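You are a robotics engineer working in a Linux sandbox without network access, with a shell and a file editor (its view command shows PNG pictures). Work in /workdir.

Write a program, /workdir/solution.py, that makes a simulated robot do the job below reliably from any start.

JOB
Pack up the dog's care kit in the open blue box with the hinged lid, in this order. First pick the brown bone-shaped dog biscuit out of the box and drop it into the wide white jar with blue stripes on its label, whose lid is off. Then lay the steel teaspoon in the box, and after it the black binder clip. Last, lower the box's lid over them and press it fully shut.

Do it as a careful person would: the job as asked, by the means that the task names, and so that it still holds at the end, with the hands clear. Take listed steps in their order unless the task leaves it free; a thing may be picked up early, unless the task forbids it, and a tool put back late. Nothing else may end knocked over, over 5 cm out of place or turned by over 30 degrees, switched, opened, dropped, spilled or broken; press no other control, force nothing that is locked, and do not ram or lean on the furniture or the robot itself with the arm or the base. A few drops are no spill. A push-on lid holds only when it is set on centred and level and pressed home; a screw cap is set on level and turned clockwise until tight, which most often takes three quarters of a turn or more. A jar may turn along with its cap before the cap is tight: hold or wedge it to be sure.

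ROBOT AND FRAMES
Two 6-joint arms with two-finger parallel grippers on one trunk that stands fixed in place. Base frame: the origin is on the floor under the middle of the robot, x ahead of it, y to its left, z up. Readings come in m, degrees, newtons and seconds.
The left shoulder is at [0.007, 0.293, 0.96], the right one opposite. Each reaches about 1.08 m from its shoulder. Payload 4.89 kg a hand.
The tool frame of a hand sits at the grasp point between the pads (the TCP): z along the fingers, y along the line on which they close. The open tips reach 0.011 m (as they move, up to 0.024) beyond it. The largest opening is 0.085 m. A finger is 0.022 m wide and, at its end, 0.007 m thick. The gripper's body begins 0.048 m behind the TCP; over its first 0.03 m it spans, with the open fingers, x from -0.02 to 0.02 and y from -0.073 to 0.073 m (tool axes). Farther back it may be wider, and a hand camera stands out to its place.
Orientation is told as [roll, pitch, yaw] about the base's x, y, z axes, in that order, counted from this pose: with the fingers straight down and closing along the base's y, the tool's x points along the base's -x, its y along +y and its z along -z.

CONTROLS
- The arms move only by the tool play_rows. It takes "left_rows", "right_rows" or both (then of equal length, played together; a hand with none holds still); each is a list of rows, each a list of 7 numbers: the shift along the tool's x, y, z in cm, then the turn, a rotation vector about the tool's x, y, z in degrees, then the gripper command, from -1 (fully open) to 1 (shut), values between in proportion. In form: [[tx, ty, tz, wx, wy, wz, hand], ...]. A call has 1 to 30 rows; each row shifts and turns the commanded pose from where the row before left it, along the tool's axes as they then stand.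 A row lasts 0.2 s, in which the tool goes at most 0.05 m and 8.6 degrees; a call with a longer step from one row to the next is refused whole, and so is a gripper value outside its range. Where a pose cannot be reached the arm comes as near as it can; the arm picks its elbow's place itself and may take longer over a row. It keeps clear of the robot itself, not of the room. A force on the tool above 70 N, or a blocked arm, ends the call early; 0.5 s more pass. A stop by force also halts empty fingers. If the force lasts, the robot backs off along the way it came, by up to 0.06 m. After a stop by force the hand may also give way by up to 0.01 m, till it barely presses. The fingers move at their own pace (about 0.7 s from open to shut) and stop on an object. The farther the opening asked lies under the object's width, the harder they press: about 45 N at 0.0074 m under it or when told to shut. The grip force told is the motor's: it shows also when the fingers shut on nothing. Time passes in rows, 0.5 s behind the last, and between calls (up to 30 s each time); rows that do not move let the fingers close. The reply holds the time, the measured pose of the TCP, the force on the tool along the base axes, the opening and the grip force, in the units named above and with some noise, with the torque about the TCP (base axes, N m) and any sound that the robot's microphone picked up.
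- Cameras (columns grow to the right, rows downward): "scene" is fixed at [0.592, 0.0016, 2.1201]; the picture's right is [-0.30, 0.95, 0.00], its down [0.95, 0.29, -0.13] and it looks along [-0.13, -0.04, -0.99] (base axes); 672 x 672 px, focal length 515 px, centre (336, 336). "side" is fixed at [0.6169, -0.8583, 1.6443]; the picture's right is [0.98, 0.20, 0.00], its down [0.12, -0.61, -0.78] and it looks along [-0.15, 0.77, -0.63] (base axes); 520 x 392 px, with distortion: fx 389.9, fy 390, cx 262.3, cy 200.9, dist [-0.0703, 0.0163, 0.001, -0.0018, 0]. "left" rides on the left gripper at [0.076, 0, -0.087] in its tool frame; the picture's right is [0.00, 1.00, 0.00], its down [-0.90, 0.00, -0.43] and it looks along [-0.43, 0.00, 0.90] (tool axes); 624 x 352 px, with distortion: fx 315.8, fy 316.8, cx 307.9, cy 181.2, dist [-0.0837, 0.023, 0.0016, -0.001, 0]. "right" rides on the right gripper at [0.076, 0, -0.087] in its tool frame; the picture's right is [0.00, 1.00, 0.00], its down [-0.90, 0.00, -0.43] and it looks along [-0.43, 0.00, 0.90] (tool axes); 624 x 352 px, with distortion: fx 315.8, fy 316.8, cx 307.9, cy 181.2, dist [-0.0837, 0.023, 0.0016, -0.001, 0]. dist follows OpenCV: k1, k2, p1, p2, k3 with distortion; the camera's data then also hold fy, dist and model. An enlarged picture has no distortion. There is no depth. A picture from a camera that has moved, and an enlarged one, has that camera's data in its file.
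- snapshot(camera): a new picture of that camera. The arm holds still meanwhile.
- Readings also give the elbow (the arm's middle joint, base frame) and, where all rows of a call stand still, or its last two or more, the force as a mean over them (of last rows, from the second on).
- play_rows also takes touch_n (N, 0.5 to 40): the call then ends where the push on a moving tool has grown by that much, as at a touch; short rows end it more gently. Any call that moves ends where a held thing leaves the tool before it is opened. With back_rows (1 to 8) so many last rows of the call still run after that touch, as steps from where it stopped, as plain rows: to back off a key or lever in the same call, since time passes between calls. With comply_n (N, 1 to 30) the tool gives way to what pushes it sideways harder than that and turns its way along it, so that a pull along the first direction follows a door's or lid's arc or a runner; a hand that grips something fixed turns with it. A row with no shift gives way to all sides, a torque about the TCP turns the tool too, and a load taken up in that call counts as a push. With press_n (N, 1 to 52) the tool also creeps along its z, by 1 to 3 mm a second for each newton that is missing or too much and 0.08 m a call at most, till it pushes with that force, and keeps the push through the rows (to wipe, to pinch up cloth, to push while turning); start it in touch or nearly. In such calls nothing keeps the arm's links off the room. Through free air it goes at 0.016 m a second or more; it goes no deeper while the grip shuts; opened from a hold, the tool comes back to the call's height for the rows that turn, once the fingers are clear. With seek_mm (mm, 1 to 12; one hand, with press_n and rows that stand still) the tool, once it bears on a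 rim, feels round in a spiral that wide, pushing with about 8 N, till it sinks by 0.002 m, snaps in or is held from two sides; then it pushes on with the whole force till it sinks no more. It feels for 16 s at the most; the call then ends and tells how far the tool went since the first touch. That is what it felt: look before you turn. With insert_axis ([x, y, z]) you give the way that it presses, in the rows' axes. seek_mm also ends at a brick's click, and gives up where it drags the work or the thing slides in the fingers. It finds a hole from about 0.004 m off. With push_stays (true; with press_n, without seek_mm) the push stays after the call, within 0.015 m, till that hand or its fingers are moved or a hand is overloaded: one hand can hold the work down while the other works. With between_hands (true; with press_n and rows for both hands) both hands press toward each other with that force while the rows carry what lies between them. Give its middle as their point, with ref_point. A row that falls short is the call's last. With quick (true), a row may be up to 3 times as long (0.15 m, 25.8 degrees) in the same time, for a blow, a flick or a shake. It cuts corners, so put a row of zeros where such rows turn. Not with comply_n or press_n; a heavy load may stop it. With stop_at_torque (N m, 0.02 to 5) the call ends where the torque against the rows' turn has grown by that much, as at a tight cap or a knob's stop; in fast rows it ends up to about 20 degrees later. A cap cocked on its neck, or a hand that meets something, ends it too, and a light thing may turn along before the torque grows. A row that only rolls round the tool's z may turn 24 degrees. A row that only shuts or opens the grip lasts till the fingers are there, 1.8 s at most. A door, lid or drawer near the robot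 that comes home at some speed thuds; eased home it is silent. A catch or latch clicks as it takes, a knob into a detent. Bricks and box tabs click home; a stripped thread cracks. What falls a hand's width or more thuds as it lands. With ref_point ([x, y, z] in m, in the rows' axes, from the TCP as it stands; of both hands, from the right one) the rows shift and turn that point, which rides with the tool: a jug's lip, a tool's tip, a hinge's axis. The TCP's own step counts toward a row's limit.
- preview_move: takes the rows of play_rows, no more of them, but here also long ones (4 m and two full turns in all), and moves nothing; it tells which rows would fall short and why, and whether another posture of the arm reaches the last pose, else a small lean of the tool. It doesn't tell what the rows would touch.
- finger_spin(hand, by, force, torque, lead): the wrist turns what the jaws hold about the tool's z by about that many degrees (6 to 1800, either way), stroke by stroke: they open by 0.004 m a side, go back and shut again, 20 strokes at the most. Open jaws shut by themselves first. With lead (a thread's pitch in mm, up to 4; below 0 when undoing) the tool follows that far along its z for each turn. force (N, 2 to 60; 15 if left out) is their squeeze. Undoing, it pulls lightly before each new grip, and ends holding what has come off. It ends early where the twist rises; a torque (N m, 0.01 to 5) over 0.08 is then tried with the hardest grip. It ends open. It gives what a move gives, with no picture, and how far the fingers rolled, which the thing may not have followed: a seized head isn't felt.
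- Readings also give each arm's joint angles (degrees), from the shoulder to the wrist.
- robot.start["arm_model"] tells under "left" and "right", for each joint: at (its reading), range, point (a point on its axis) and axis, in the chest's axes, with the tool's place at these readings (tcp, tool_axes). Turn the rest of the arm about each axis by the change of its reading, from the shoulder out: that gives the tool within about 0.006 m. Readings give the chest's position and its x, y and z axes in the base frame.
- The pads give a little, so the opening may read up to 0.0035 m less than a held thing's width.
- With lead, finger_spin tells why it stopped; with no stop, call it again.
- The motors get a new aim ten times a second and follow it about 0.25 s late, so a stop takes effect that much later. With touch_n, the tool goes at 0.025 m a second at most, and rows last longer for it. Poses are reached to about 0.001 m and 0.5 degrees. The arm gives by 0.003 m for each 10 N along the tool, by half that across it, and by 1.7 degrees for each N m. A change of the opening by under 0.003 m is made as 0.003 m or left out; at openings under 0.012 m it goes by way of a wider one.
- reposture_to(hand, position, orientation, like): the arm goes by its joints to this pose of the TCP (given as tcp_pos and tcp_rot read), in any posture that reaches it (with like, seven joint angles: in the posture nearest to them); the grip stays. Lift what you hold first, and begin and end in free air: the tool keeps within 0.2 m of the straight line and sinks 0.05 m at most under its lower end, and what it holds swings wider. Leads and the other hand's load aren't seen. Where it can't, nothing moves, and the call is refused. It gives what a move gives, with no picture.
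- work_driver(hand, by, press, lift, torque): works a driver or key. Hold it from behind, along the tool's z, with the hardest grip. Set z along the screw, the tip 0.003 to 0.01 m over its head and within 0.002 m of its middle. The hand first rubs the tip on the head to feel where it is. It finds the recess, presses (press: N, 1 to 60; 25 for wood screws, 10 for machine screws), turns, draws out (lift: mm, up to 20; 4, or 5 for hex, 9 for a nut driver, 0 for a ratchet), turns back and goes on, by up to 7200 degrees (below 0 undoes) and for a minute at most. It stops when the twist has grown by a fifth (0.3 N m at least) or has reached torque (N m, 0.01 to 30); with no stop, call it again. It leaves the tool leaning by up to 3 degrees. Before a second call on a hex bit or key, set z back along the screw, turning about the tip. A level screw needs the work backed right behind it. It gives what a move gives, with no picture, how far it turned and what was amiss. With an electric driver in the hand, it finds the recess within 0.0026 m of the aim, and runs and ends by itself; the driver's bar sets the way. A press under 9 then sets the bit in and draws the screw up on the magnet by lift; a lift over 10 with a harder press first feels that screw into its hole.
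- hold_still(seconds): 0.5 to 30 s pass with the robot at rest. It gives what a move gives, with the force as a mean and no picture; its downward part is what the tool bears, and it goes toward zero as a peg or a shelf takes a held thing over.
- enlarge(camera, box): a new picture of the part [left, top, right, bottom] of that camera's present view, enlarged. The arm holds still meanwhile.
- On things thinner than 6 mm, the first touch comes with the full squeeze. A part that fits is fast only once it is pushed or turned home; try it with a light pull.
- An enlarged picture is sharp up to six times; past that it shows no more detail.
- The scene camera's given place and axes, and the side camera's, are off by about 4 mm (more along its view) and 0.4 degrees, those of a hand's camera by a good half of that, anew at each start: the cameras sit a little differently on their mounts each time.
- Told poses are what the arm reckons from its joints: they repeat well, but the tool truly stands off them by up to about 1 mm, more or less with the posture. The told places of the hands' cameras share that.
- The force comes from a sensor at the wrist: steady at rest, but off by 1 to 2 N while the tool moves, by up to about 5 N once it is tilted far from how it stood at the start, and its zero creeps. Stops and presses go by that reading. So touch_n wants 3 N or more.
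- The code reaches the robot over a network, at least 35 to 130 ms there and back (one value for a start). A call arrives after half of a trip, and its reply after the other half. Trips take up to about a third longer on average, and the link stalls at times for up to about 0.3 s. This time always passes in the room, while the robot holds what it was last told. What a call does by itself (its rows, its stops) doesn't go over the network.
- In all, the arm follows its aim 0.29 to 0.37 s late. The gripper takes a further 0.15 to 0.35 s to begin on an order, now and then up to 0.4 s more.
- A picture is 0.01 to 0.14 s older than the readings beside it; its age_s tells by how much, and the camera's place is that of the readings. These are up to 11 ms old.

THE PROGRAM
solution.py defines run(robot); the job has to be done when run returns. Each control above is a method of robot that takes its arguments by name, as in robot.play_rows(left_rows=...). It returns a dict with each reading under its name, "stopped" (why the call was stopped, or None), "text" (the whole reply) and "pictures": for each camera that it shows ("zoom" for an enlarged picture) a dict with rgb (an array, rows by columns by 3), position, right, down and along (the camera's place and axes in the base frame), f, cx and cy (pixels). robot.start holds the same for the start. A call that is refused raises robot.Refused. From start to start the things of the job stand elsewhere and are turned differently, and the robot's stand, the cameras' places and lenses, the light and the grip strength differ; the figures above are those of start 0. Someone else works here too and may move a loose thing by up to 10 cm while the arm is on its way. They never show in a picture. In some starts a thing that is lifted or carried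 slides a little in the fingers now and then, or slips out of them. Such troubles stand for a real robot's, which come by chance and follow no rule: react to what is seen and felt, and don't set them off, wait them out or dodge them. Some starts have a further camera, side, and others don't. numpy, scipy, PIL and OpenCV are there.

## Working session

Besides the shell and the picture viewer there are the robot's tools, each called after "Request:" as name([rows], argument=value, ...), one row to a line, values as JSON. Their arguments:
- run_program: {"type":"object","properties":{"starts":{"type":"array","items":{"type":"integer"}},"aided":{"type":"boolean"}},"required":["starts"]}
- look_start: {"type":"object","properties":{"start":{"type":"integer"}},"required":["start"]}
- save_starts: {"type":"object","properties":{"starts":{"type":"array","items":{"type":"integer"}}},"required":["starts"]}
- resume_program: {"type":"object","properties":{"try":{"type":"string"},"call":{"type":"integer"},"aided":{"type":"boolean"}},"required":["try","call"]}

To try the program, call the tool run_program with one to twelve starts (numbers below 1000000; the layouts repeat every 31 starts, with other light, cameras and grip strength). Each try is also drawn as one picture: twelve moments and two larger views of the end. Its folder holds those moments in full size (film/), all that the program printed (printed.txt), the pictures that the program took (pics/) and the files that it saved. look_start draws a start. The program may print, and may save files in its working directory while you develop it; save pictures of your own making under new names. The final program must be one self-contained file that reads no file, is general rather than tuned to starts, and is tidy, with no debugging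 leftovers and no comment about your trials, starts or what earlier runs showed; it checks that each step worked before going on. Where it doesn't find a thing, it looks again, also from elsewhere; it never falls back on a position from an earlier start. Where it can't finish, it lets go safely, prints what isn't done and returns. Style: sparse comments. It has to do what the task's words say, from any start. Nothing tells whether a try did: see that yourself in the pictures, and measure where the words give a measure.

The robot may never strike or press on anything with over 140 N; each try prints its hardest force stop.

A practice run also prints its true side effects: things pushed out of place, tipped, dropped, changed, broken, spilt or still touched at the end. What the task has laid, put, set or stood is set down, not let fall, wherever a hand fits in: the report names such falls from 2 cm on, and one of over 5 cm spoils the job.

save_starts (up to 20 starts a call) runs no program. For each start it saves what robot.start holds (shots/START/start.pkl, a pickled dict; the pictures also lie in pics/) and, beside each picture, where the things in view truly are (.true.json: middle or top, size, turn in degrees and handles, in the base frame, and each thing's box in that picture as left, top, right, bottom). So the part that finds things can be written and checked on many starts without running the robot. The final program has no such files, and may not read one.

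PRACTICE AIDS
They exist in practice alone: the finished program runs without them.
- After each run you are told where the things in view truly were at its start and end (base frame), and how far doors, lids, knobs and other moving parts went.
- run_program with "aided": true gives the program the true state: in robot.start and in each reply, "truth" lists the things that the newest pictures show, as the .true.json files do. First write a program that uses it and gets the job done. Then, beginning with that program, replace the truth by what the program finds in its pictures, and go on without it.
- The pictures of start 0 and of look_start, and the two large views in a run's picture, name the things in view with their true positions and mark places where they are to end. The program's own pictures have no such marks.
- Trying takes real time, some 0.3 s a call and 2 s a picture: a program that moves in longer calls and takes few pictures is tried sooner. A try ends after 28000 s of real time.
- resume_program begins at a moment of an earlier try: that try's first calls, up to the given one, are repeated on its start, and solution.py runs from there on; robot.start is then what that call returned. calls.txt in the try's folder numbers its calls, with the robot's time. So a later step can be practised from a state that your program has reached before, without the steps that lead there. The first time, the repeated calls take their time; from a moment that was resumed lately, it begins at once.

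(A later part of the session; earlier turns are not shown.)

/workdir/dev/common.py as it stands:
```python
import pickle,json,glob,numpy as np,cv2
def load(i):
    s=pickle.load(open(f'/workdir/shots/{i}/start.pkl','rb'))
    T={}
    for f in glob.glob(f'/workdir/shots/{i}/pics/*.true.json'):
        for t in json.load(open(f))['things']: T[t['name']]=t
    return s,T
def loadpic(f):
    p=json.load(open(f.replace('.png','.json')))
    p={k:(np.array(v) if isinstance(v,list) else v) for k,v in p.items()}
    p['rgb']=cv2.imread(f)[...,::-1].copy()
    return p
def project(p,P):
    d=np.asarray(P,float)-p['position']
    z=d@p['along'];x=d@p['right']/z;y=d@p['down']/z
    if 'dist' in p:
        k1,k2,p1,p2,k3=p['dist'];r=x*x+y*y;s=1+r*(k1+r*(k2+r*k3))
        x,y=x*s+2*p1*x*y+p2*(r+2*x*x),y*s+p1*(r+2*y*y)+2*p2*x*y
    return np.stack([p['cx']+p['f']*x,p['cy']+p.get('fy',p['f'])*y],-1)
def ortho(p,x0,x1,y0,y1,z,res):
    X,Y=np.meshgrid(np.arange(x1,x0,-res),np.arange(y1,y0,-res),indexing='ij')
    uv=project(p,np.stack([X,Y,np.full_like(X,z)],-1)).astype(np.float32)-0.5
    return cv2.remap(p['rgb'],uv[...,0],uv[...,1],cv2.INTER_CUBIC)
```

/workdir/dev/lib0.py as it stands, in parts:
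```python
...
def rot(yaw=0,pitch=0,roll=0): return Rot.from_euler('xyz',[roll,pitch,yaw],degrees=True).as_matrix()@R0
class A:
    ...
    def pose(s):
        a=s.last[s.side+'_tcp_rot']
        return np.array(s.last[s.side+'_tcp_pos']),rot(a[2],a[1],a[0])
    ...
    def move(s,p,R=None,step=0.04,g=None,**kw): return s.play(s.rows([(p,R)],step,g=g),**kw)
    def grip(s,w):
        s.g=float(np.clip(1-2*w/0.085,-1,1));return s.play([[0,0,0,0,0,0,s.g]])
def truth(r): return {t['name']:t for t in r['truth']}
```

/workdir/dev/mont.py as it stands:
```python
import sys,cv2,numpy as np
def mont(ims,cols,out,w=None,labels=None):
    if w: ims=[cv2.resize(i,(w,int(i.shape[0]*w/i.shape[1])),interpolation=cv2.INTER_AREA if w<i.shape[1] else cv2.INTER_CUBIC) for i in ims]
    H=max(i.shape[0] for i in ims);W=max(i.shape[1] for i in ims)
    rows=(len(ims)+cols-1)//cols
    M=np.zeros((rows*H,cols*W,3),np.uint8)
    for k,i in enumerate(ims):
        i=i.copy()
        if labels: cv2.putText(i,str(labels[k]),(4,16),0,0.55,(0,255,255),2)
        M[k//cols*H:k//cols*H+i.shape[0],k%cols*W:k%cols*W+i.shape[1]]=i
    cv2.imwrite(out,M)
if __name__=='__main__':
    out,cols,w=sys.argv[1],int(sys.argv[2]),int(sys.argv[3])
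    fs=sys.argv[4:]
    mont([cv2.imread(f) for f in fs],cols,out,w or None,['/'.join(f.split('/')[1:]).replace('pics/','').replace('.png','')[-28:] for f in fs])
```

View /tmp/a.png

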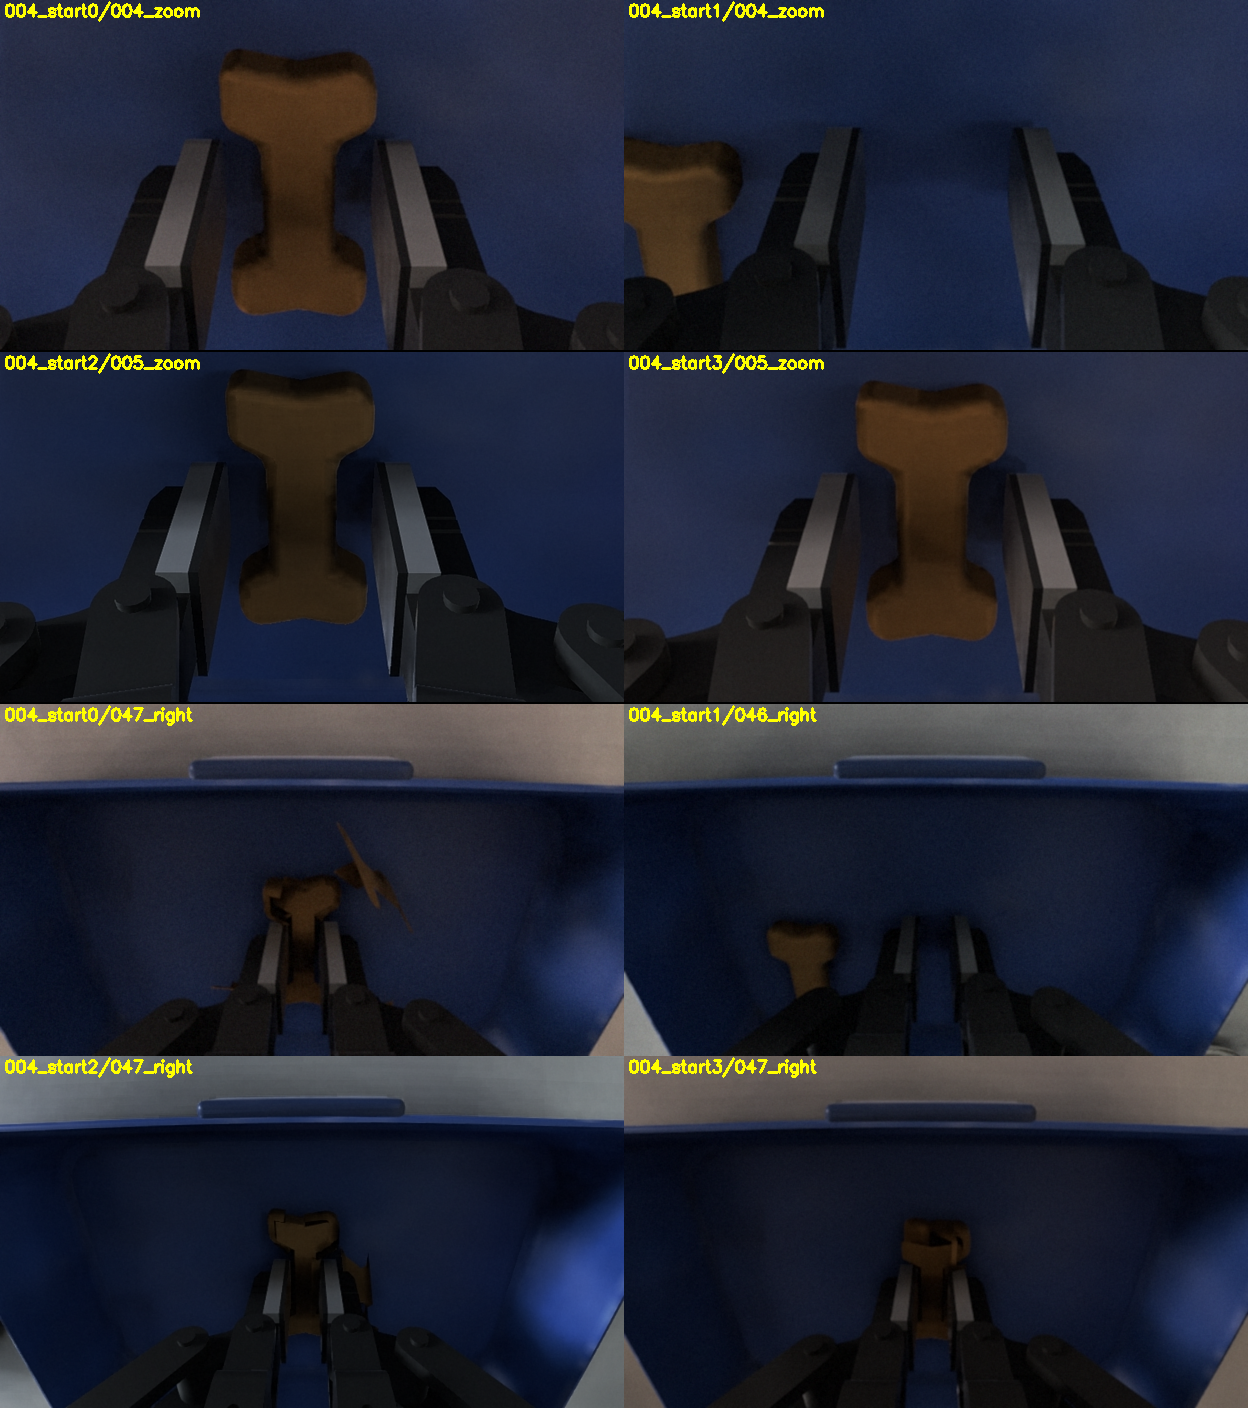

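```bash
cd /workdir; cat > dev/e2.py <<'E'
def run(robot):
    T=truth(robot.start)
    R=A(robot,'right');L=A(robot,'left')
    b=np.array(T['dog biscuit']['centre'])
    R.move([b[0],b[1],1.05],rot(),g=1-2*0.04/0.085)
    b=np.array(truth(robot.snapshot(camera='right'))['dog biscuit']['centre'])
    R.move([b[0],b[1],0.96],rot())
    R.move([b[0],b[1],0.944],rot())
    out=[]
    for w in [0.029,0.0283,0.0276,0.0269,0.0262,0.0255,0.0248,0.0241,0.0234,0.0227,0.022]:
        R.grip(0.033)
        r=R.grip(w)
        r2=robot.hold_still(seconds=0.5); out.append((w,r['right_opening'],r['right_grip_force'],r2['right_opening'],r2['right_grip_force'],r['stopped'],r['right_contact_force']))
        if r['right_grip_force']<1 and w<0.026: break
    print('\n'*3)
    for o in out: print(o)
E
cat dev/lib0.py dev/e2.py > solution.py
```

```text
(no output)
```

Request:
run_program(starts=[0,2,3,31], aided=true)

```text
start 0: the program ran to its end; ended at 40 s after 31 calls; force stops 0; side effects: biscuit broken; picture: runs/005_start0/film.png
truly, at the start (base frame, m): dog biscuit middle [0.62, -0.04, 0.925], turned 0.0 degrees; chew jar middle [0.579, -0.431, 0.966], turned -141.0 degrees; teaspoon middle [0.525, 0.165, 0.922], turned -32.0 degrees; lunch box top [0.62, -0.04, 0.919], turned -90.0 degrees; bag clip middle [0.604, 0.44, 0.923], turned 136.0 degrees; lunch box lid middle [0.732, -0.04, 1.025], turned to 105.0 degrees (shut 0.0, open 105.0)
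truly, at the end (base frame, m): dog biscuit middle [118.7, 6.2, -59.994], turned 0.0 degrees; chew jar middle [0.579, -0.431, 0.966], turned -141.0 degrees; teaspoon middle [0.525, 0.165, 0.922], turned -32.0 degrees; lunch box top [0.62, -0.04, 0.919], turned -90.0 degrees; bag clip middle [0.604, 0.44, 0.923], turned 136.0 degrees; lunch box lid middle [0.732, -0.04, 1.025], turned to 105.0 degrees (shut 0.0, open 105.0); lunch box middle [0.62, -0.04, 0.936], turned -90.0 degrees; pill drawer middle [0.703, -0.025, 0.75], slid to 0.0 (shut 0.0, open 0.41); gauze box middle [0.922, -0.08, 0.989], turned -6.0 degrees; flea tabs box middle [0.911, -0.144, 0.986], turned -7.0 degrees; supplement bottle middle [0.79, 0.3, 0.957], turned -20.0 degrees; paw balm tube middle [0.986, -0.148, 0.989], turned -11.0 degrees; medicine basket middle [1.003, -0.1, 0.97], turned -8.0 degrees; ear wipes jar middle [1.019, -0.073, 0.994], turned -11.0 degrees; powder tub middle [0.85, -0.41, 0.973], turned -30.0 degrees; supplement bottle middle [1.046, -0.152, 0.981], turned -4.0 degrees
truly, parts that move: lunch box lid turns from 0 (shut) to 105 (open) degrees: 105 at the start, 105 to 105 on the way, 105 at the end; pill drawer slides from 0 (shut) to 410 (open) mm: 0 at the start, 0 to 0 on the way, 0 at the end
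0.2, 0.9] T [-0.04, 0.1, -0.01] op 0.0288 0.1 None None []
right 10.3 [0.6192, -0.0397, 0.9442] [0.0, 0.0, 0.0] F [0.2, 0.1, 0.6] T [-0.03, 0.05, 0.01] op 0.0329 0.0 None None []
right 11.4 [0.6192, -0.0397, 0.9442] [0.0, 0.0, 0.0] F [0.2, 0.2, 0.2] T [-0.05, 0.04, 0.0] op 0.0288 0.0 None None []
right 13.8 [0.6192, -0.0397, 0.9442] [0.0, 0.0, 0.0] F [0.2, 0.1, 0.3] T [-0.03, 0.04, 0.01] op 0.0329 0.0 None None []
right 15.1 [0.6192, -0.0397, 0.9442] [0.0, 0.0, 0.0] F [0.4, 0.5, 0.6] T [-0.08, 0.07, 0.01] op 0.0281 1.0 None None []
right 17.5 [0.6192, -0.0397, 0.9442] [0.0, 0.0, 0.0] F [0.2, 0.2, 0.9] T [-0.03, 0.05, 0.01] op 0.0329 0.0 None None []
right 18.8 [0.6192, -0.0397, 0.9442] [0.0, 0.0, 0.0] F [0.6, 0.0, 0.5] T [0.01, 0.09, 0.01] op 0.0281 3.5 None None []
right 21.2 [0.6192, -0.0397, 0.9442] [0.0, 0.0, 0.0] F [0.4, 0.0, 0.7] T [-0.01, 0.07, 0.0] op 0.0329 0.1 None None []
right 23.3 [0.6192, -0.0397, 0.9442] [0.0, 0.0, 0.0] F [0.6, 0.1, 0.7] T [-0.02, 0.08, 0.0] op 0.0281 9.1 None None []
right 25.7 [0.6192, -0.0397, 0.9442] [0.0, 0.0, 0.0] F [0.3, 0.2, 0.8] T [-0.04, 0.05, 0.01] op 0.0336 0.1 None None []
right 27.0 [0.6192, -0.0397, 0.9442] [0.0, 0.0, 0.0] F [0.4, 0.4, 0.9] T [-0.06, 0.07, 0.0] op 0.0281 8.7 None None []
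right 29.4 [0.6192, -0.0397, 0.9442] [0.0, 0.0, 0.0] F [0.4, 0.1, 0.6] T [-0.04, 0.07, 0.0] op 0.0336 0.0 None None []
right 30.7 [0.6192, -0.0397, 0.9443] [0.0, 0.0, 0.0] F [0.3, 0.1, 0.6] T [-0.01, 0.04, 0.02] op 0.0281 13.3 None None []
right 33.0 [0.6192, -0.0397, 0.9443] [0.0, 0.0, 0.0] F [0.3, 0.4, 0.5] T [-0.06, 0.06, 0.0] op 0.0331 0.0 None None []
right 34.1 [0.6192, -0.0397, 0.9443] [0.0, 0.0, 0.0] F [0.6, 0.2, 0.8] T [-0.05, 0.1, 0.0] op 0.0281 17.1 None None []
right 37.0 [0.6192, -0.0397, 0.9443] [0.0, 0.0, 0.0] F [0.2, 0.4, 0.6] T [-0.07, 0.03, 0.01] op 0.0331 0.0 None None []
right 38.5 [0.6192, -0.0397, 0.9443] [0.0, 0.0, 0.0] F [0.4, 0.3, 0.6] T [-0.05, 0.06, 0.0] op 0.0232 0.1 None None []




(0.029, 0.0288, 0.1, 0.0288, 0.0, None, [0.6, 0.2, 0.9])
(0.0283, 0.0288, 0.0, 0.0288, 0.0, None, [0.2, 0.2, 0.2])
(0.0276, 0.0281, 1.0, 0.0281, 0.7, None, [0.4, 0.5, 0.6])
(0.0269, 0.0281, 3.5, 0.0281, 4.0, None, [0.6, 0.0, 0.5])
(0.0262, 0.0281, 9.1, 0.0281, 9.3, None, [0.6, 0.1, 0.7])
(0.0255, 0.0281, 8.7, 0.0281, 8.4, None, [0.4, 0.4, 0.9])
(0.0248, 0.0281, 13.3, 0.0281, 12.5, None, [0.3, 0.1, 0.6])
(0.0241, 0.0281, 17.1, 0.0281, 17.2, None, [0.6, 0.2, 0.8])
(0.0234, 0.0232, 0.1, 0.0232, 0.2, None, [0.4, 0.3, 0.6])

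start 2: the program ran to its end; ended at 27 s after 22 calls; force stops 0; side effects: none; picture: runs/005_start2/film.png
truly, at the start (base frame, m): dog biscuit middle [0.62, -0.04, 0.925], turned 0.0 degrees; chew jar middle [0.627, -0.244, 0.966], turned -101.0 degrees; teaspoon middle [0.682, 0.179, 0.922], turned 168.0 degrees; lunch box top [0.62, -0.04, 0.919], turned -90.0 degrees; bag clip middle [0.509, 0.371, 0.923], turned 128.0 degrees; lunch box lid middle [0.732, -0.04, 1.025], turned to 105.0 degrees (shut 0.0, open 105.0)
truly, at the end (base frame, m): dog biscuit middle [0.606, -0.107, 0.925], turned 3.0 degrees; chew jar middle [0.627, -0.244, 0.966], turned -101.0 degrees; teaspoon middle [0.682, 0.179, 0.922], turned 168.0 degrees; lunch box top [0.62, -0.04, 0.919], turned -90.0 degrees; bag clip middle [0.509, 0.371, 0.923], turned 128.0 degrees; lunch box lid middle [0.732, -0.04, 1.025], turned to 105.0 degrees (shut 0.0, open 105.0); lunch box middle [0.62, -0.04, 0.937], turned -90.0 degrees; pill drawer middle [0.703, -0.025, 0.75], slid to 0.0 (shut 0.0, open 0.41); gauze box middle [0.922, -0.08, 0.989], turned -6.0 degrees; flea tabs box middle [0.911, -0.144, 0.986], turned -7.0 degrees; supplement bottle middle [0.79, 0.3, 0.957], turned -20.0 degrees; paw balm tube middle [0.986, -0.148, 0.989], turned -11.0 degrees; medicine basket middle [1.003, -0.1, 0.97], turned -8.0 degrees; ear wipes jar middle [1.019, -0.073, 0.994], turned -11.0 degrees; powder tub middle [0.85, -0.41, 0.973], turned -30.0 degrees; supplement bottle middle [1.046, -0.152, 0.981], turned -4.0 degrees
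truly, parts that move: lunch box lid turns from 0 (shut) to 105 (open) degrees: 105 at the start, 105 to 105 on the way, 105 at the end; pill drawer slides from 0 (shut) to 410 (open) mm: 0 at the start, 0 to 0 on the way, 0 at the end
right 2.8 [0.6207, -0.0402, 1.0505] [0.1, 0.1, 0.1] F [0.2, 0.5, -0.3] T [-0.06, 0.01, -0.01] op 0.0403 0.1 None None []
right 4.2 [0.6201, -0.0401, 0.9599] [0.1, 0.0, 0.1] F [0.2, -0.2, -0.2] T [0.02, 0.02, 0.01] op 0.0403 0.1 None None []
right 5.1 [0.6197, -0.04, 0.9433] [-0.4, 0.1, -0.4] F [0.0, -0.2, 0.3] T [0.02, -0.01, -0.01] op 0.0403 0.0 None None []
right 6.5 [0.6197, -0.04, 0.9432] [-0.4, 0.1, -0.4] F [-0.2, -0.4, 0.5] T [0.05, -0.04, -0.01] op 0.0336 0.2 None None []
right 7.8 [0.6197, -0.04, 0.9432] [-0.4, 0.1, -0.4] F [0.0, -0.1, 0.5] T [0.0, -0.01, 0.0] op 0.0296 0.0 None None []
right 10.5 [0.6197, -0.04, 0.9432] [-0.4, 0.1, -0.4] F [-0.2, 0.0, 0.4] T [0.0, -0.04, -0.01] op 0.0336 0.0 None None []
right 11.8 [0.6197, -0.04, 0.9432] [-0.4, 0.1, -0.4] F [-0.4, 0.0, 0.5] T [0.0, -0.06, 0.0] op 0.0283 0.0 None None []
right 14.0 [0.6197, -0.04, 0.9432] [-0.4, 0.1, -0.4] F [-0.3, -0.1, 0.5] T [0.01, -0.05, -0.01] op 0.0336 0.0 None None []
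right 15.4 [0.6197, -0.04, 0.9432] [-0.4, 0.1, -0.4] F [0.1, 0.0, 0.4] T [-0.01, 0.0, 0.0] op 0.0275 0.1 None None []
right 17.8 [0.6197, -0.04, 0.9432] [-0.4, 0.1, -0.4] F [-0.1, -0.1, 0.3] T [0.0, -0.03, 0.0] op 0.0336 0.0 None None []
right 19.1 [0.6197, -0.04, 0.9432] [-0.4, 0.1, -0.4] F [-0.2, -0.2, 0.6] T [0.02, -0.04, -0.01] op 0.0265 0.1 None None []
right 21.6 [0.6197, -0.04, 0.9432] [-0.4, 0.1, -0.4] F [-0.2, -0.4, 0.8] T [0.05, -0.03, 0.0] op 0.0336 0.0 None None []
right 22.7 [0.6197, -0.04, 0.9432] [-0.4, 0.1, -0.4] F [-0.2, -0.1, 0.3] T [0.01, -0.04, 0.0] op 0.0265 0.0 None None []
right 25.0 [0.6197, -0.04, 0.9432] [-0.4, 0.1, -0.4] F [-0.1, 0.0, 0.6] T [-0.02, -0.02, -0.01] op 0.0336 0.2 None None []
right 26.4 [0.6197, -0.04, 0.9432] [-0.4, 0.1, -0.4] F [-0.2, 0.0, 0.2] T [-0.01, -0.05, 0.0] op 0.0256 0.0 None None []




(0.029, 0.0296, 0.0, 0.0296, 0.0, None, [0.0, -0.1, 0.5])
(0.0283, 0.0283, 0.0, 0.0283, 0.1, None, [-0.4, 0.0, 0.5])
(0.0276, 0.0275, 0.1, 0.0275, 0.0, None, [0.1, 0.0, 0.4])
(0.0269, 0.0265, 0.1, 0.0265, 0.1, None, [-0.2, -0.2, 0.6])
(0.0262, 0.0265, 0.0, 0.0265, 0.0, None, [-0.2, -0.1, 0.3])
(0.0255, 0.0256, 0.0, 0.0256, 0.0, None, [-0.2, 0.0, 0.2])

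start 3: the program ran to its end; ended at 36 s after 28 calls; force stops 0; side effects: biscuit broken; picture: runs/005_start3/film.png
truly, at the start (base frame, m): dog biscuit middle [0.62, 0.01, 0.925], turned 0.0 degrees; chew jar middle [0.654, -0.277, 0.966], turned -115.0 degrees; teaspoon middle [0.59, 0.192, 0.922], turned 41.0 degrees; lunch box top [0.62, 0.01, 0.919], turned -90.0 degrees; bag clip middle [0.654, 0.308, 0.923], turned -20.0 degrees; lunch box lid middle [0.732, 0.01, 1.025], turned to 105.0 degrees (shut 0.0, open 105.0); supplement bottle middle [0.79, 0.35, 0.957], turned -20.0 degrees; lunch box middle [0.62, 0.01, 0.936], turned -90.0 degrees; supplement bottle middle [0.775, 0.49, 0.965], turned -10.0 degrees
truly, at the end (base frame, m): dog biscuit middle [118.7, 6.25, -59.994], turned 0.0 degrees; chew jar middle [0.654, -0.277, 0.966], turned -115.0 degrees; teaspoon middle [0.59, 0.192, 0.922], turned 41.0 degrees; lunch box top [0.62, 0.01, 0.919], turned -90.0 degrees; bag clip middle [0.654, 0.308, 0.923], turned -20.0 degrees; lunch box lid middle [0.732, 0.01, 1.025], turned to 105.0 degrees (shut 0.0, open 105.0); lunch box middle [0.62, 0.01, 0.936], turned -90.0 degrees; pill drawer middle [0.703, 0.025, 0.75], slid to 0.0 (shut 0.0, open 0.41); gauze box middle [0.922, -0.03, 0.989], turned -6.0 degrees; flea tabs box middle [0.911, -0.094, 0.986], turned -7.0 degrees; supplement bottle middle [0.79, 0.35, 0.957], turned -20.0 degrees; paw balm tube middle [0.986, -0.098, 0.989], turned -11.0 degrees; medicine basket middle [1.003, -0.05, 0.97], turned -8.0 degrees; ear wipes jar middle [1.019, -0.023, 0.994], turned -11.0 degrees; powder tub middle [0.85, -0.36, 0.973], turned -30.0 degrees; supplement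 bottle middle [1.046, -0.102, 0.981], turned -4.0 degrees
truly, parts that move: lunch box lid turns from 0 (shut) to 105 (open) degrees: 105 at the start, 105 to 105 on the way, 105 at the end; pill drawer slides from 0 (shut) to 410 (open) mm: 0 at the start, 0 to 0 on the way, 0 at the end

right 8.4 [0.6202, 0.0101, 0.9434] [0.0, 0.0, 0.0] F [0.0, -0.8, -0.5] T [0.1, -0.02, 0.03] op 0.0289 0.1 None None []
right 10.7 [0.6201, 0.0101, 0.9434] [0.0, 0.0, 0.0] F [-0.1, -0.9, -0.3] T [0.14, -0.03, 0.02] op 0.0327 0.0 None None []
right 12.1 [0.6201, 0.0101, 0.9434] [0.0, 0.0, 0.0] F [-0.1, -0.9, -0.6] T [0.13, -0.03, 0.02] op 0.0281 0.0 None None []
right 14.5 [0.6201, 0.0101, 0.9434] [0.0, 0.0, 0.0] F [0.2, -0.7, -0.5] T [0.11, 0.02, 0.02] op 0.0327 0.2 None None []
right 15.9 [0.6201, 0.0101, 0.9434] [0.0, 0.0, 0.0] F [0.0, -0.8, -0.4] T [0.12, -0.02, 0.02] op 0.0281 0.0 None None []
right 18.4 [0.6202, 0.0101, 0.9434] [0.0, 0.0, 0.0] F [0.1, -0.7, -0.4] T [0.1, -0.01, 0.02] op 0.0327 0.1 None None []
right 19.8 [0.6201, 0.0101, 0.9434] [0.0, 0.0, 0.0] F [0.1, -0.7, -0.6] T [0.11, 0.0, 0.02] op 0.0281 2.9 None None []
right 22.2 [0.6201, 0.0101, 0.9434] [0.0, 0.0, 0.0] F [0.2, -0.8, -0.5] T [0.12, 0.01, 0.04] op 0.0327 0.0 None None []
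right 23.8 [0.6201, 0.0101, 0.9434] [0.0, 0.0, 0.0] F [0.0, -0.6, -0.5] T [0.08, -0.01, 0.02] op 0.0281 11.0 None None []
right 26.1 [0.6201, 0.0101, 0.9434] [0.0, 0.0, 0.0] F [0.0, -0.8, -0.5] T [0.1, -0.02, 0.02] op 0.0331 0.1 None None []
right 27.5 [0.6201, 0.0101, 0.9434] [0.0, 0.0, 0.0] F [0.2, -0.9, -0.6] T [0.13, 0.01, 0.02] op 0.0281 10.8 None None []
right 30.0 [0.6201, 0.0101, 0.9434] [0.0, 0.0, 0.0] F [0.0, -0.8, -0.6] T [0.11, -0.01, 0.03] op 0.0331 0.1 None None []
right 31.6 [0.6201, 0.0101, 0.9435] [0.0, 0.0, 0.0] F [0.0, -0.8, -0.4] T [0.11, -0.01, 0.03] op 0.0281 18.8 None None []
right 34.2 [0.6201, 0.0101, 0.9435] [0.0, 0.0, 0.0] F [0.0, -0.8, -0.3] T [0.11, -0.02, 0.02] op 0.0331 0.2 None None []
right 35.4 [0.6201, 0.0101, 0.9435] [0.0, 0.0, 0.0] F [0.1, -0.8, -0.5] T [0.11, 0.0, 0.01] op 0.0217 0.0 stopped in row 1 (right hand): the held thing left the tool; the commanded pose is now the measured one None []




(0.029, 0.0289, 0.1, 0.0289, 0.0, None, [0.0, -0.8, -0.5])
(0.0283, 0.0281, 0.0, 0.0281, 0.3, None, [-0.1, -0.9, -0.6])
(0.0276, 0.0281, 0.0, 0.0281, 0.0, None, [0.0, -0.8, -0.4])
(0.0269, 0.0281, 2.9, 0.0281, 3.5, None, [0.1, -0.7, -0.6])
(0.0262, 0.0281, 11.0, 0.0281, 11.0, None, [0.0, -0.6, -0.5])
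(0.0255, 0.0281, 10.8, 0.0281, 11.3, None, [0.2, -0.9, -0.6])
(0.0248, 0.0281, 18.8, 0.0281, 18.8, None, [0.0, -0.8, -0.4])
(0.0241, 0.0217, 0.0, 0.0239, 0.0, 'stopped in row 1 (right hand): the held thing left the tool; the commanded pose is now the measured one', [0.1, -0.8, -0.5])

start 31: the program ran to its end; ended at 47 s after 37 calls; force stops 0; side effects: biscuit is still touched; picture: runs/005_start31/film.png
truly, at the start (base frame, m): dog biscuit middle [0.62, -0.04, 0.925], turned 0.0 degrees; chew jar middle [0.579, -0.431, 0.966], turned -141.0 degrees; teaspoon middle [0.525, 0.165, 0.922], turned -32.0 degrees; lunch box top [0.62, -0.04, 0.919], turned -90.0 degrees; bag clip middle [0.604, 0.44, 0.923], turned 136.0 degrees; lunch box lid middle [0.732, -0.04, 1.025], turned to 105.0 degrees (shut 0.0, open 105.0); lunch box middle [0.62, -0.04, 0.936], turned -90.0 degrees
truly, at the end (base frame, m): dog biscuit middle [0.62, -0.04, 0.925], turned 0.0 degrees; chew jar middle [0.579, -0.431, 0.966], turned -141.0 degrees; teaspoon middle [0.525, 0.165, 0.922], turned -32.0 degrees; lunch box top [0.62, -0.04, 0.919], turned -90.0 degrees; bag clip middle [0.604, 0.44, 0.923], turned 136.0 degrees; lunch box lid middle [0.732, -0.04, 1.025], turned to 105.0 degrees (shut 0.0, open 105.0); lunch box middle [0.62, -0.04, 0.937], turned -90.0 degrees; pill drawer middle [0.703, -0.025, 0.75], slid to 0.0 (shut 0.0, open 0.41); gauze box middle [0.922, -0.08, 0.989], turned -6.0 degrees; flea tabs box middle [0.911, -0.144, 0.986], turned -7.0 degrees; supplement bottle middle [0.79, 0.3, 0.957], turned -20.0 degrees; paw balm tube middle [0.986, -0.148, 0.989], turned -11.0 degrees; medicine basket middle [1.003, -0.1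, 0.97], turned -8.0 degrees; ear wipes jar middle [1.019, -0.073, 0.994], turned -11.0 degrees; powder tub middle [0.85, -0.41, 0.973], turned -30.0 degrees
truly, parts that move: lunch box lid turns from 0 (shut) to 105 (open) degrees: 105 at the start, 105 to 105 on the way, 105 at the end; pill drawer slides from 0 (shut) to 410 (open) mm: 0 at the start, 0 to 0 on the way, 0 at the end
0.1 None None []
right 19.5 [0.6202, -0.0399, 0.9437] [0.0, 0.0, 0.0] F [-0.3, 1.1, 0.6] T [-0.15, -0.04, 0.0] op 0.0279 1.4 None None []
right 21.8 [0.6202, -0.0399, 0.9437] [0.0, 0.0, 0.0] F [-0.3, 0.9, 0.7] T [-0.12, -0.05, 0.02] op 0.0328 0.1 None None []
right 23.2 [0.6202, -0.0399, 0.9437] [0.0, 0.0, 0.0] F [-0.4, 0.8, 0.7] T [-0.09, -0.05, 0.01] op 0.0279 4.0 None None []
right 25.4 [0.6202, -0.0399, 0.9437] [0.0, 0.0, 0.0] F [-0.3, 0.9, 0.5] T [-0.11, -0.04, 0.0] op 0.0328 0.0 None None []
right 26.8 [0.6202, -0.0399, 0.9437] [0.0, 0.0, 0.0] F [-0.2, 1.2, 0.7] T [-0.17, -0.03, 0.01] op 0.0279 4.1 None None []
right 29.3 [0.6202, -0.0399, 0.9437] [0.0, 0.0, 0.0] F [-0.4, 0.9, 0.4] T [-0.11, -0.07, 0.0] op 0.0328 0.0 None None []
right 30.6 [0.6202, -0.0399, 0.9437] [0.0, 0.0, 0.0] F [-0.2, 1.1, 0.5] T [-0.14, -0.03, 0.0] op 0.0279 6.5 None None []
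right 32.9 [0.6202, -0.0399, 0.9437] [0.0, 0.0, 0.0] F [-0.2, 0.8, 0.5] T [-0.11, -0.05, 0.01] op 0.0337 0.1 None None []
right 34.3 [0.6202, -0.0399, 0.9438] [0.0, 0.0, 0.0] F [-0.2, 0.8, 0.5] T [-0.11, -0.02, 0.02] op 0.0279 9.0 None None []
right 36.8 [0.6202, -0.0399, 0.9437] [0.0, 0.0, 0.0] F [-0.3, 1.1, 0.6] T [-0.14, -0.05, 0.01] op 0.0337 0.2 None None []
right 38.2 [0.6202, -0.0399, 0.9438] [0.0, 0.0, 0.0] F [-0.3, 1.1, 0.6] T [-0.13, -0.04, 0.01] op 0.0279 9.0 None None []
right 41.1 [0.6202, -0.0399, 0.9437] [0.0, 0.0, 0.0] F [-0.2, 0.7, 0.5] T [-0.08, -0.02, 0.01] op 0.0337 0.0 None None []
right 42.5 [0.6202, -0.0399, 0.9438] [0.0, 0.0, 0.0] F [-0.3, 1.1, 0.7] T [-0.14, -0.04, 0.01] op 0.0279 11.2 None None []
right 45.0 [0.6202, -0.0399, 0.9437] [0.0, 0.0, 0.0] F [-0.5, 0.7, 0.6] T [-0.09, -0.07, 0.01] op 0.0332 0.1 None None []
right 46.3 [0.6202, -0.0399, 0.9438] [0.0, 0.0, 0.0] F [-0.4, 0.8, 0.6] T [-0.09, -0.06, 0.01] op 0.0279 13.4 None None []




(0.029, 0.0288, 0.0, 0.0288, 0.0, None, [-0.3, 0.9, 0.6])
(0.0283, 0.0288, 0.1, 0.0288, 0.1, None, [-0.2, 0.8, 0.8])
(0.0276, 0.0279, 1.0, 0.0279, 0.3, None, [-0.2, 1.0, 0.5])
(0.0269, 0.0279, 1.4, 0.0279, 1.9, None, [-0.3, 1.1, 0.6])
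(0.0262, 0.0279, 4.0, 0.0279, 4.0, None, [-0.4, 0.8, 0.7])
(0.0255, 0.0279, 4.1, 0.0279, 4.2, None, [-0.2, 1.2, 0.7])
(0.0248, 0.0279, 6.5, 0.0279, 6.6, None, [-0.2, 1.1, 0.5])
(0.0241, 0.0279, 9.0, 0.0279, 8.7, None, [-0.2, 0.8, 0.5])
(0.0234, 0.0279, 9.0, 0.0279, 9.1, None, [-0.3, 1.1, 0.6])
(0.0227, 0.0279, 11.2, 0.0279, 11.0, None, [-0.3, 1.1, 0.7])
(0.022, 0.0279, 13.4, 0.0279, 12.9, None, [-0.4, 0.8, 0.6])
```

```bash
cd /workdir; cat > dev/e3.py <<'E'
def run(robot):
    T=truth(robot.start)
    R=A(robot,'right');L=A(robot,'left')
    pv=np.array(T['lunch box lid']['pivot'])
    def st():
        r=robot.hold_still(seconds=0.6);T=truth(r);print('      lid',T['lunch box lid']['now'],T['lunch box lid']['pivot'],r['right_mean force'],[l for l in r['text'].split('\n') if not l.startswith(('left','right','chest','time'))])
    robot.enlarge(camera='side',box=[270,140,410,260])
    R.move([pv[0]-0.1,pv[1],1.2],rot(),g=1)
    robot.snapshot(camera='right')
    R.move([pv[0]+0.105,pv[1],1.17],rot(),g=1)
    robot.snapshot(camera='right')
    R.move([pv[0]+0.105,pv[1],1.085],rot(),g=1)
    for dx in [0.09,0.08,0.07,0.06,0.05,0.04,0.03,0.02,0.01,0,-0.01,-0.02,-0.03,-0.04]:
        R.move([pv[0]+dx,pv[1],1.085],rot(),step=0.004,touch_n=8)
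        st()
        if dx in (0.05,0.0,-0.04): robot.enlarge(camera='side',box=[270,120,410,260])
    p,_=R.pose()
    R.move(p+[0,0,0.08]); st()
    robot.enlarge(camera='side',box=[270,140,410,260])
E
cat dev/lib0.py dev/e3.py > solution.py
```

```text
(no output)
```

Request:
run_program(starts=[0], aided=true)

```text
start 0: the program ran to its end; ended at 43 s after 40 calls; force stops 0; side effects: none; picture: runs/006_start0/film.png
truly, at the start (base frame, m): dog biscuit middle [0.62, -0.04, 0.925], turned 0.0 degrees; chew jar middle [0.579, -0.431, 0.966], turned -141.0 degrees; teaspoon middle [0.525, 0.165, 0.922], turned -32.0 degrees; lunch box top [0.62, -0.04, 0.919], turned -90.0 degrees; bag clip middle [0.604, 0.44, 0.923], turned 136.0 degrees; lunch box lid middle [0.732, -0.04, 1.025], turned to 105.0 degrees (shut 0.0, open 105.0)
truly, at the end (base frame, m): dog biscuit middle [0.62, -0.04, 0.925], turned 0.0 degrees; chew jar middle [0.579, -0.431, 0.966], turned -141.0 degrees; teaspoon middle [0.525, 0.165, 0.922], turned -32.0 degrees; lunch box top [0.62, -0.04, 0.919], turned -90.0 degrees; bag clip middle [0.604, 0.44, 0.923], turned 136.0 degrees; lunch box lid middle [0.618, -0.04, 0.985], turned to 2.6 degrees (shut 0.0, open 105.0); lunch box middle [0.62, -0.04, 0.937], turned -90.0 degrees; gauze box middle [0.922, -0.08, 0.989], turned -6.0 degrees; flea tabs box middle [0.911, -0.144, 0.986], turned -7.0 degrees; paw balm tube middle [0.986, -0.148, 0.989], turned -11.0 degrees; ear wipes jar middle [1.019, -0.073, 0.994], turned -11.0 degrees; medicine basket middle [1.003, -0.1, 0.97], turned -8.0 degrees; pill drawer middle [0.703, -0.025, 0.75], slid to 0.0 (shut 0.0, open 0.41); supplement bottle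 middle [0.79, 0.3, 0.957], turned -20.0 degrees
truly, parts that move: lunch box lid turns from 0 (shut) to 105 (open) degrees: 105 at the start, 2.6 to 105 on the way, 2.6 at the end; pill drawer slides from 0 (shut) to 410 (open) mm: 0 at the start, 0 to 0 on the way, 0 at the end
.54, 0.57, 0.3] []
right 9.7 [0.7707, -0.0398, 1.0848] [0.0, -0.1, 0.0] F [-0.3, 0.6, -0.3] T [-0.07, -0.03, -0.02] op 0.0 36.3 None None []
      lid 105.0 [0.691, -0.04, 0.959] [-0.23, 0.3, -0.19] []
right 12.1 [0.7613, -0.0405, 1.0851] [-0.1, 0.4, 0.0] F [0.5, -0.2, 1.2] T [0.05, 0.03, 0.02] op 0.0 35.0 None None []
      lid 102.7 [0.691, -0.04, 0.96] [0.24, -0.37, 1.37] []
right 14.6 [0.751, -0.0394, 1.0854] [0.0, -0.1, 0.0] F [0.2, 0.6, 0.0] T [-0.07, 0.0, 0.0] op 0.0 35.3 None None []
      lid 98.1 [0.691, -0.04, 0.96] [0.69, 0.51, 0.12] []
right 17.1 [0.7412, -0.0402, 1.0852] [0.0, -0.1, 0.0] F [1.5, 0.2, 0.3] T [-0.03, 0.19, 0.01] op 0.0 35.4 None None []
      lid 93.8 [0.691, -0.04, 0.96] [1.48, 0.04, 0.21] []
right 19.6 [0.7308, -0.0395, 1.0848] [0.0, -0.1, 0.0] F [0.9, 0.5, 0.1] T [-0.06, 0.1, -0.01] op 0.0 35.7 None None []
      lid 89.1 [0.691, -0.04, 0.96] [0.72, 0.67, 0.26] []
right 22.1 [0.7214, -0.0404, 1.0846] [0.0, -0.1, 0.0] F [0.7, 0.5, 0.3] T [-0.06, 0.06, 0.01] op 0.0 35.9 None None []
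      lid 83.7 [0.691, -0.04, 0.96] [0.72, 0.41, 0.56] []
right 24.6 [0.7105, -0.0399, 1.0857] [0.0, -0.1, 0.0] F [1.0, 0.1, 0.6] T [-0.02, 0.13, -0.01] op 0.0 36.4 None None []
      lid 77.6 [0.691, -0.04, 0.96] [1.01, 0.44, 0.47] []
right 27.1 [0.7009, -0.04, 1.0849] [0.3, 0.3, 0.0] F [0.3, 1.4, 0.4] T [-0.19, 0.03, 0.02] op 0.0 36.9 None None []
      lid 71.9 [0.691, -0.04, 0.96] [0.25, 1.33, 0.39] []
right 29.6 [0.6909, -0.0399, 1.0847] [-0.2, 0.2, 0.0] F [0.0, 0.5, 0.4] T [-0.06, 0.01, 0.02] op 0.0 36.3 None None []
      lid 2.6 [0.691, -0.04, 0.96] [0.09, 0.51, 0.19] []
right 32.1 [0.681, -0.0406, 1.0848] [-0.1, -0.3, 0.0] F [1.0, 0.2, 0.0] T [-0.01, 0.13, 0.01] op 0.0 36.3 None None []
      lid 2.6 [0.691, -0.04, 0.96] [0.73, 0.37, 0.01] []
right 34.6 [0.6712, -0.0396, 1.0851] [0.4, -0.1, 0.0] F [-0.4, 1.0, 0.2] T [-0.14, -0.05, 0.01] op 0.0 36.4 None None []
      lid 2.6 [0.691, -0.04, 0.96] [-0.34, 0.79, 0.06] []
right 37.0 [0.6607, -0.0395, 1.0853] [-0.2, 0.3, 0.0] F [0.3, 1.1, 0.7] T [-0.15, 0.04, 0.01] op 0.0 36.3 None None []
      lid 2.6 [0.691, -0.04, 0.96] [0.57, 1.13, 0.7] []
right 39.5 [0.6513, -0.0406, 1.0849] [-0.1, -0.2, 0.0] F [0.8, 0.2, 0.9] T [-0.02, 0.12, 0.0] op 0.0 35.6 None None []
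      lid 2.6 [0.691, -0.04, 0.96] [0.46, 0.04, 0.94] []
right 42.1 [0.6514, -0.0407, 1.1649] [-0.1, -0.2, -0.1] F [-0.5, 0.2, 0.3] T [-0.03, -0.07, 0.0] op 0.0 36.4 None None []
      lid 2.6 [0.691, -0.04, 0.96] [-0.29, 0.31, 0.45] []
```

```bash
cd /workdir; python3 dev/mont.py /tmp/a.png 3 660 runs/006_start0/pics/*zoom.png runs/006_start0/pics/00[1-9]_right.png; grep -i -E "thud|sound|click" runs/006_start0/*.txt
```

```text
(no output)
```

View /tmp/a.png

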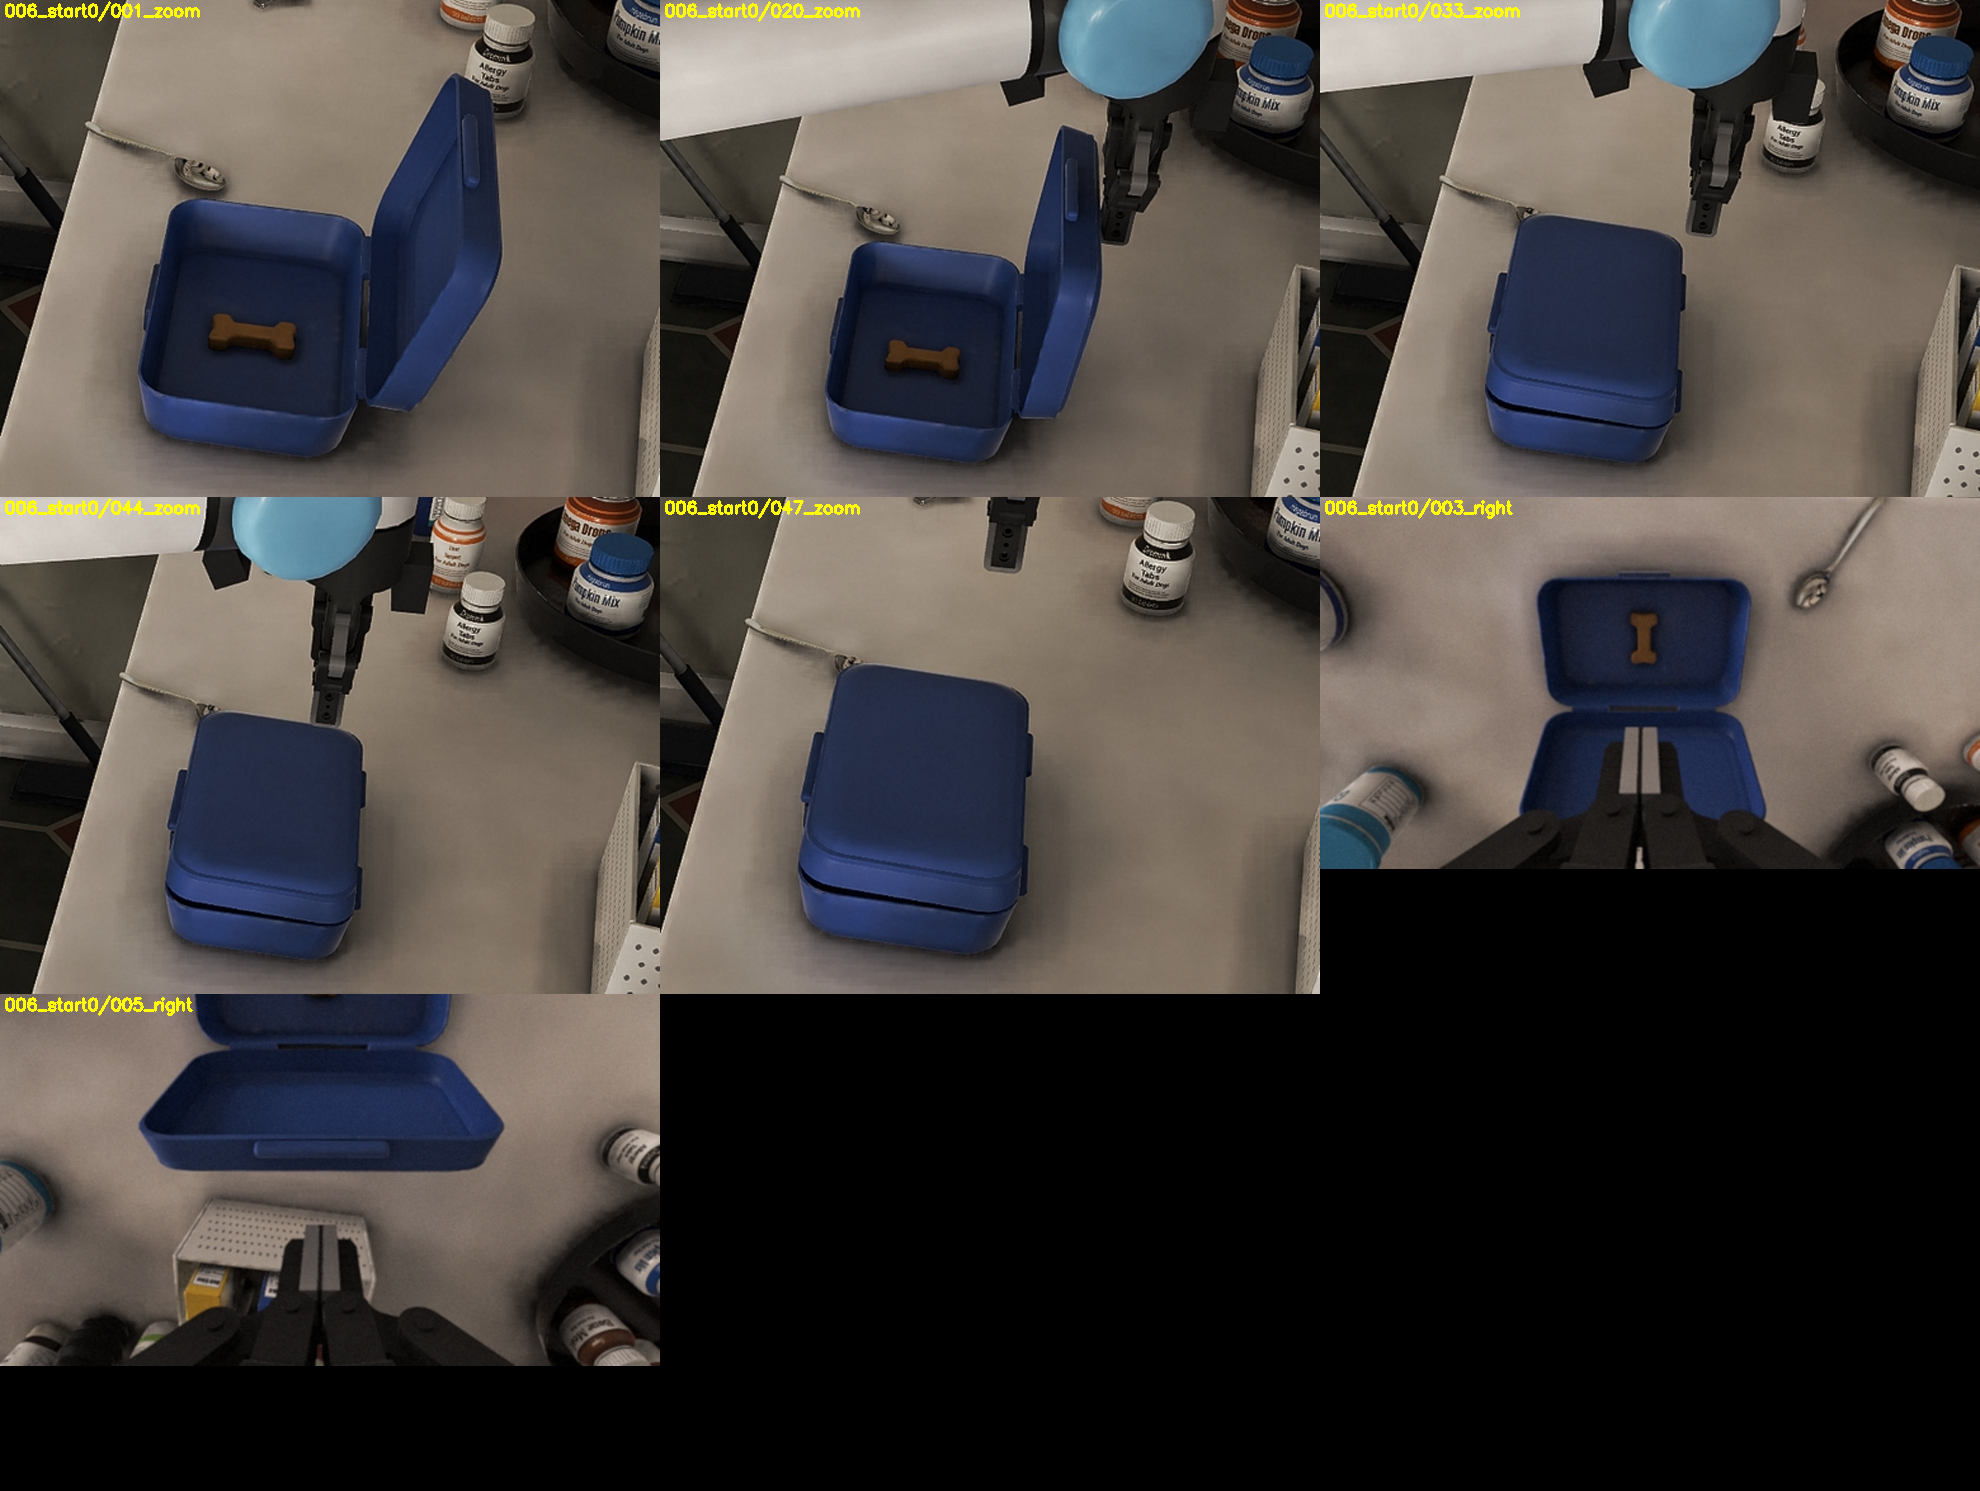

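```bash
cd /workdir; python3 dev/mont.py /tmp/a.png 4 0 shots/{0,1,2,3,4,5,6,7,8,9,10,11,12,13,14,15}/pics/000_side.png; python3 - <<'E'
import sys; sys.path.insert(0,'dev')
from common import *
for i in range(16):
    s,T=load(i); print(i,s['pictures']['side']['position'],s['pictures']['side']['along'], T['dog biscuit']['centre'], s['pictures']['left']['f'],s['pictures']['left']['rgb'].shape)
E
```

```text
0 [ 0.6169 -0.8583  1.6443] [-0.1521  0.765  -0.6258] [0.62, -0.04, 0.925] 315.8 (352, 624, 3)
1 [ 0.6116 -0.5848  1.8244] [-0.2145  0.5364 -0.8162] [0.57, -0.09, 0.925] 315.8 (352, 624, 3)
2 [0.5531 0.7274 1.6524] [-0.104  -0.7402 -0.6643] [0.62, -0.04, 0.925] 315.8 (352, 624, 3)
3 [ 0.6206 -0.7312  1.6145] [-0.0998  0.7739 -0.6254] [0.62, 0.01, 0.925] 315.8 (352, 624, 3)
4 [0.6335 0.7272 1.7725] [-0.0925 -0.681  -0.7264] [0.62, -0.04, 0.925] 315.8 (352, 624, 3)
5 [0.5596 0.5413 1.8292] [-0.073  -0.5805 -0.811 ] [0.57, 0.01, 0.925] 315.8 (352, 624, 3)
6 [0.6393 0.4825 1.8056] [-0.1069 -0.5808 -0.807 ] [0.62, -0.04, 0.925] 315.8 (352, 624, 3)
7 [0.4251 0.7532 1.7342] [ 0.095  -0.7006 -0.7072] [0.62, -0.04, 0.925] 315.8 (352, 624, 3)
8 [0.4873 0.7617 1.5805] [-0.0468 -0.8131 -0.5803] [0.62, -0.04, 0.925] 315.8 (352, 624, 3)
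9 [ 0.4718 -0.9028  1.5735] [ 0.0247  0.8184 -0.5742] [0.57, -0.09, 0.925] 315.8 (352, 624, 3)
10 [ 0.485  -0.8909  1.6229] [-0.0309  0.795  -0.6059] [0.57, -0.04, 0.925] 315.8 (352, 624, 3)
11 [0.1216 0.9297 1.7454] [ 0.3276 -0.7753 -0.5399] [0.62, 0.01, 0.925] 315.8 (352, 624, 3)
12 [0.6659 0.5188 1.7624] [-0.2095 -0.6288 -0.7488] [0.62, -0.04, 0.925] 315.8 (352, 624, 3)
13 [0.2659 0.6624 1.6534] [ 0.2937 -0.7323 -0.6145] [0.62, -0.04, 0.925] 315.8 (352, 624, 3)
14 [ 0.677  -0.6435  1.8868] [-0.2108  0.5138 -0.8316] [0.62, -0.04, 0.925] 315.8 (352, 624, 3)
15 [ 0.6228 -0.72    1.7422] [-0.1307  0.6525 -0.7465] [0.62, 0.01, 0.925] 315.8 (352, 624, 3)
```

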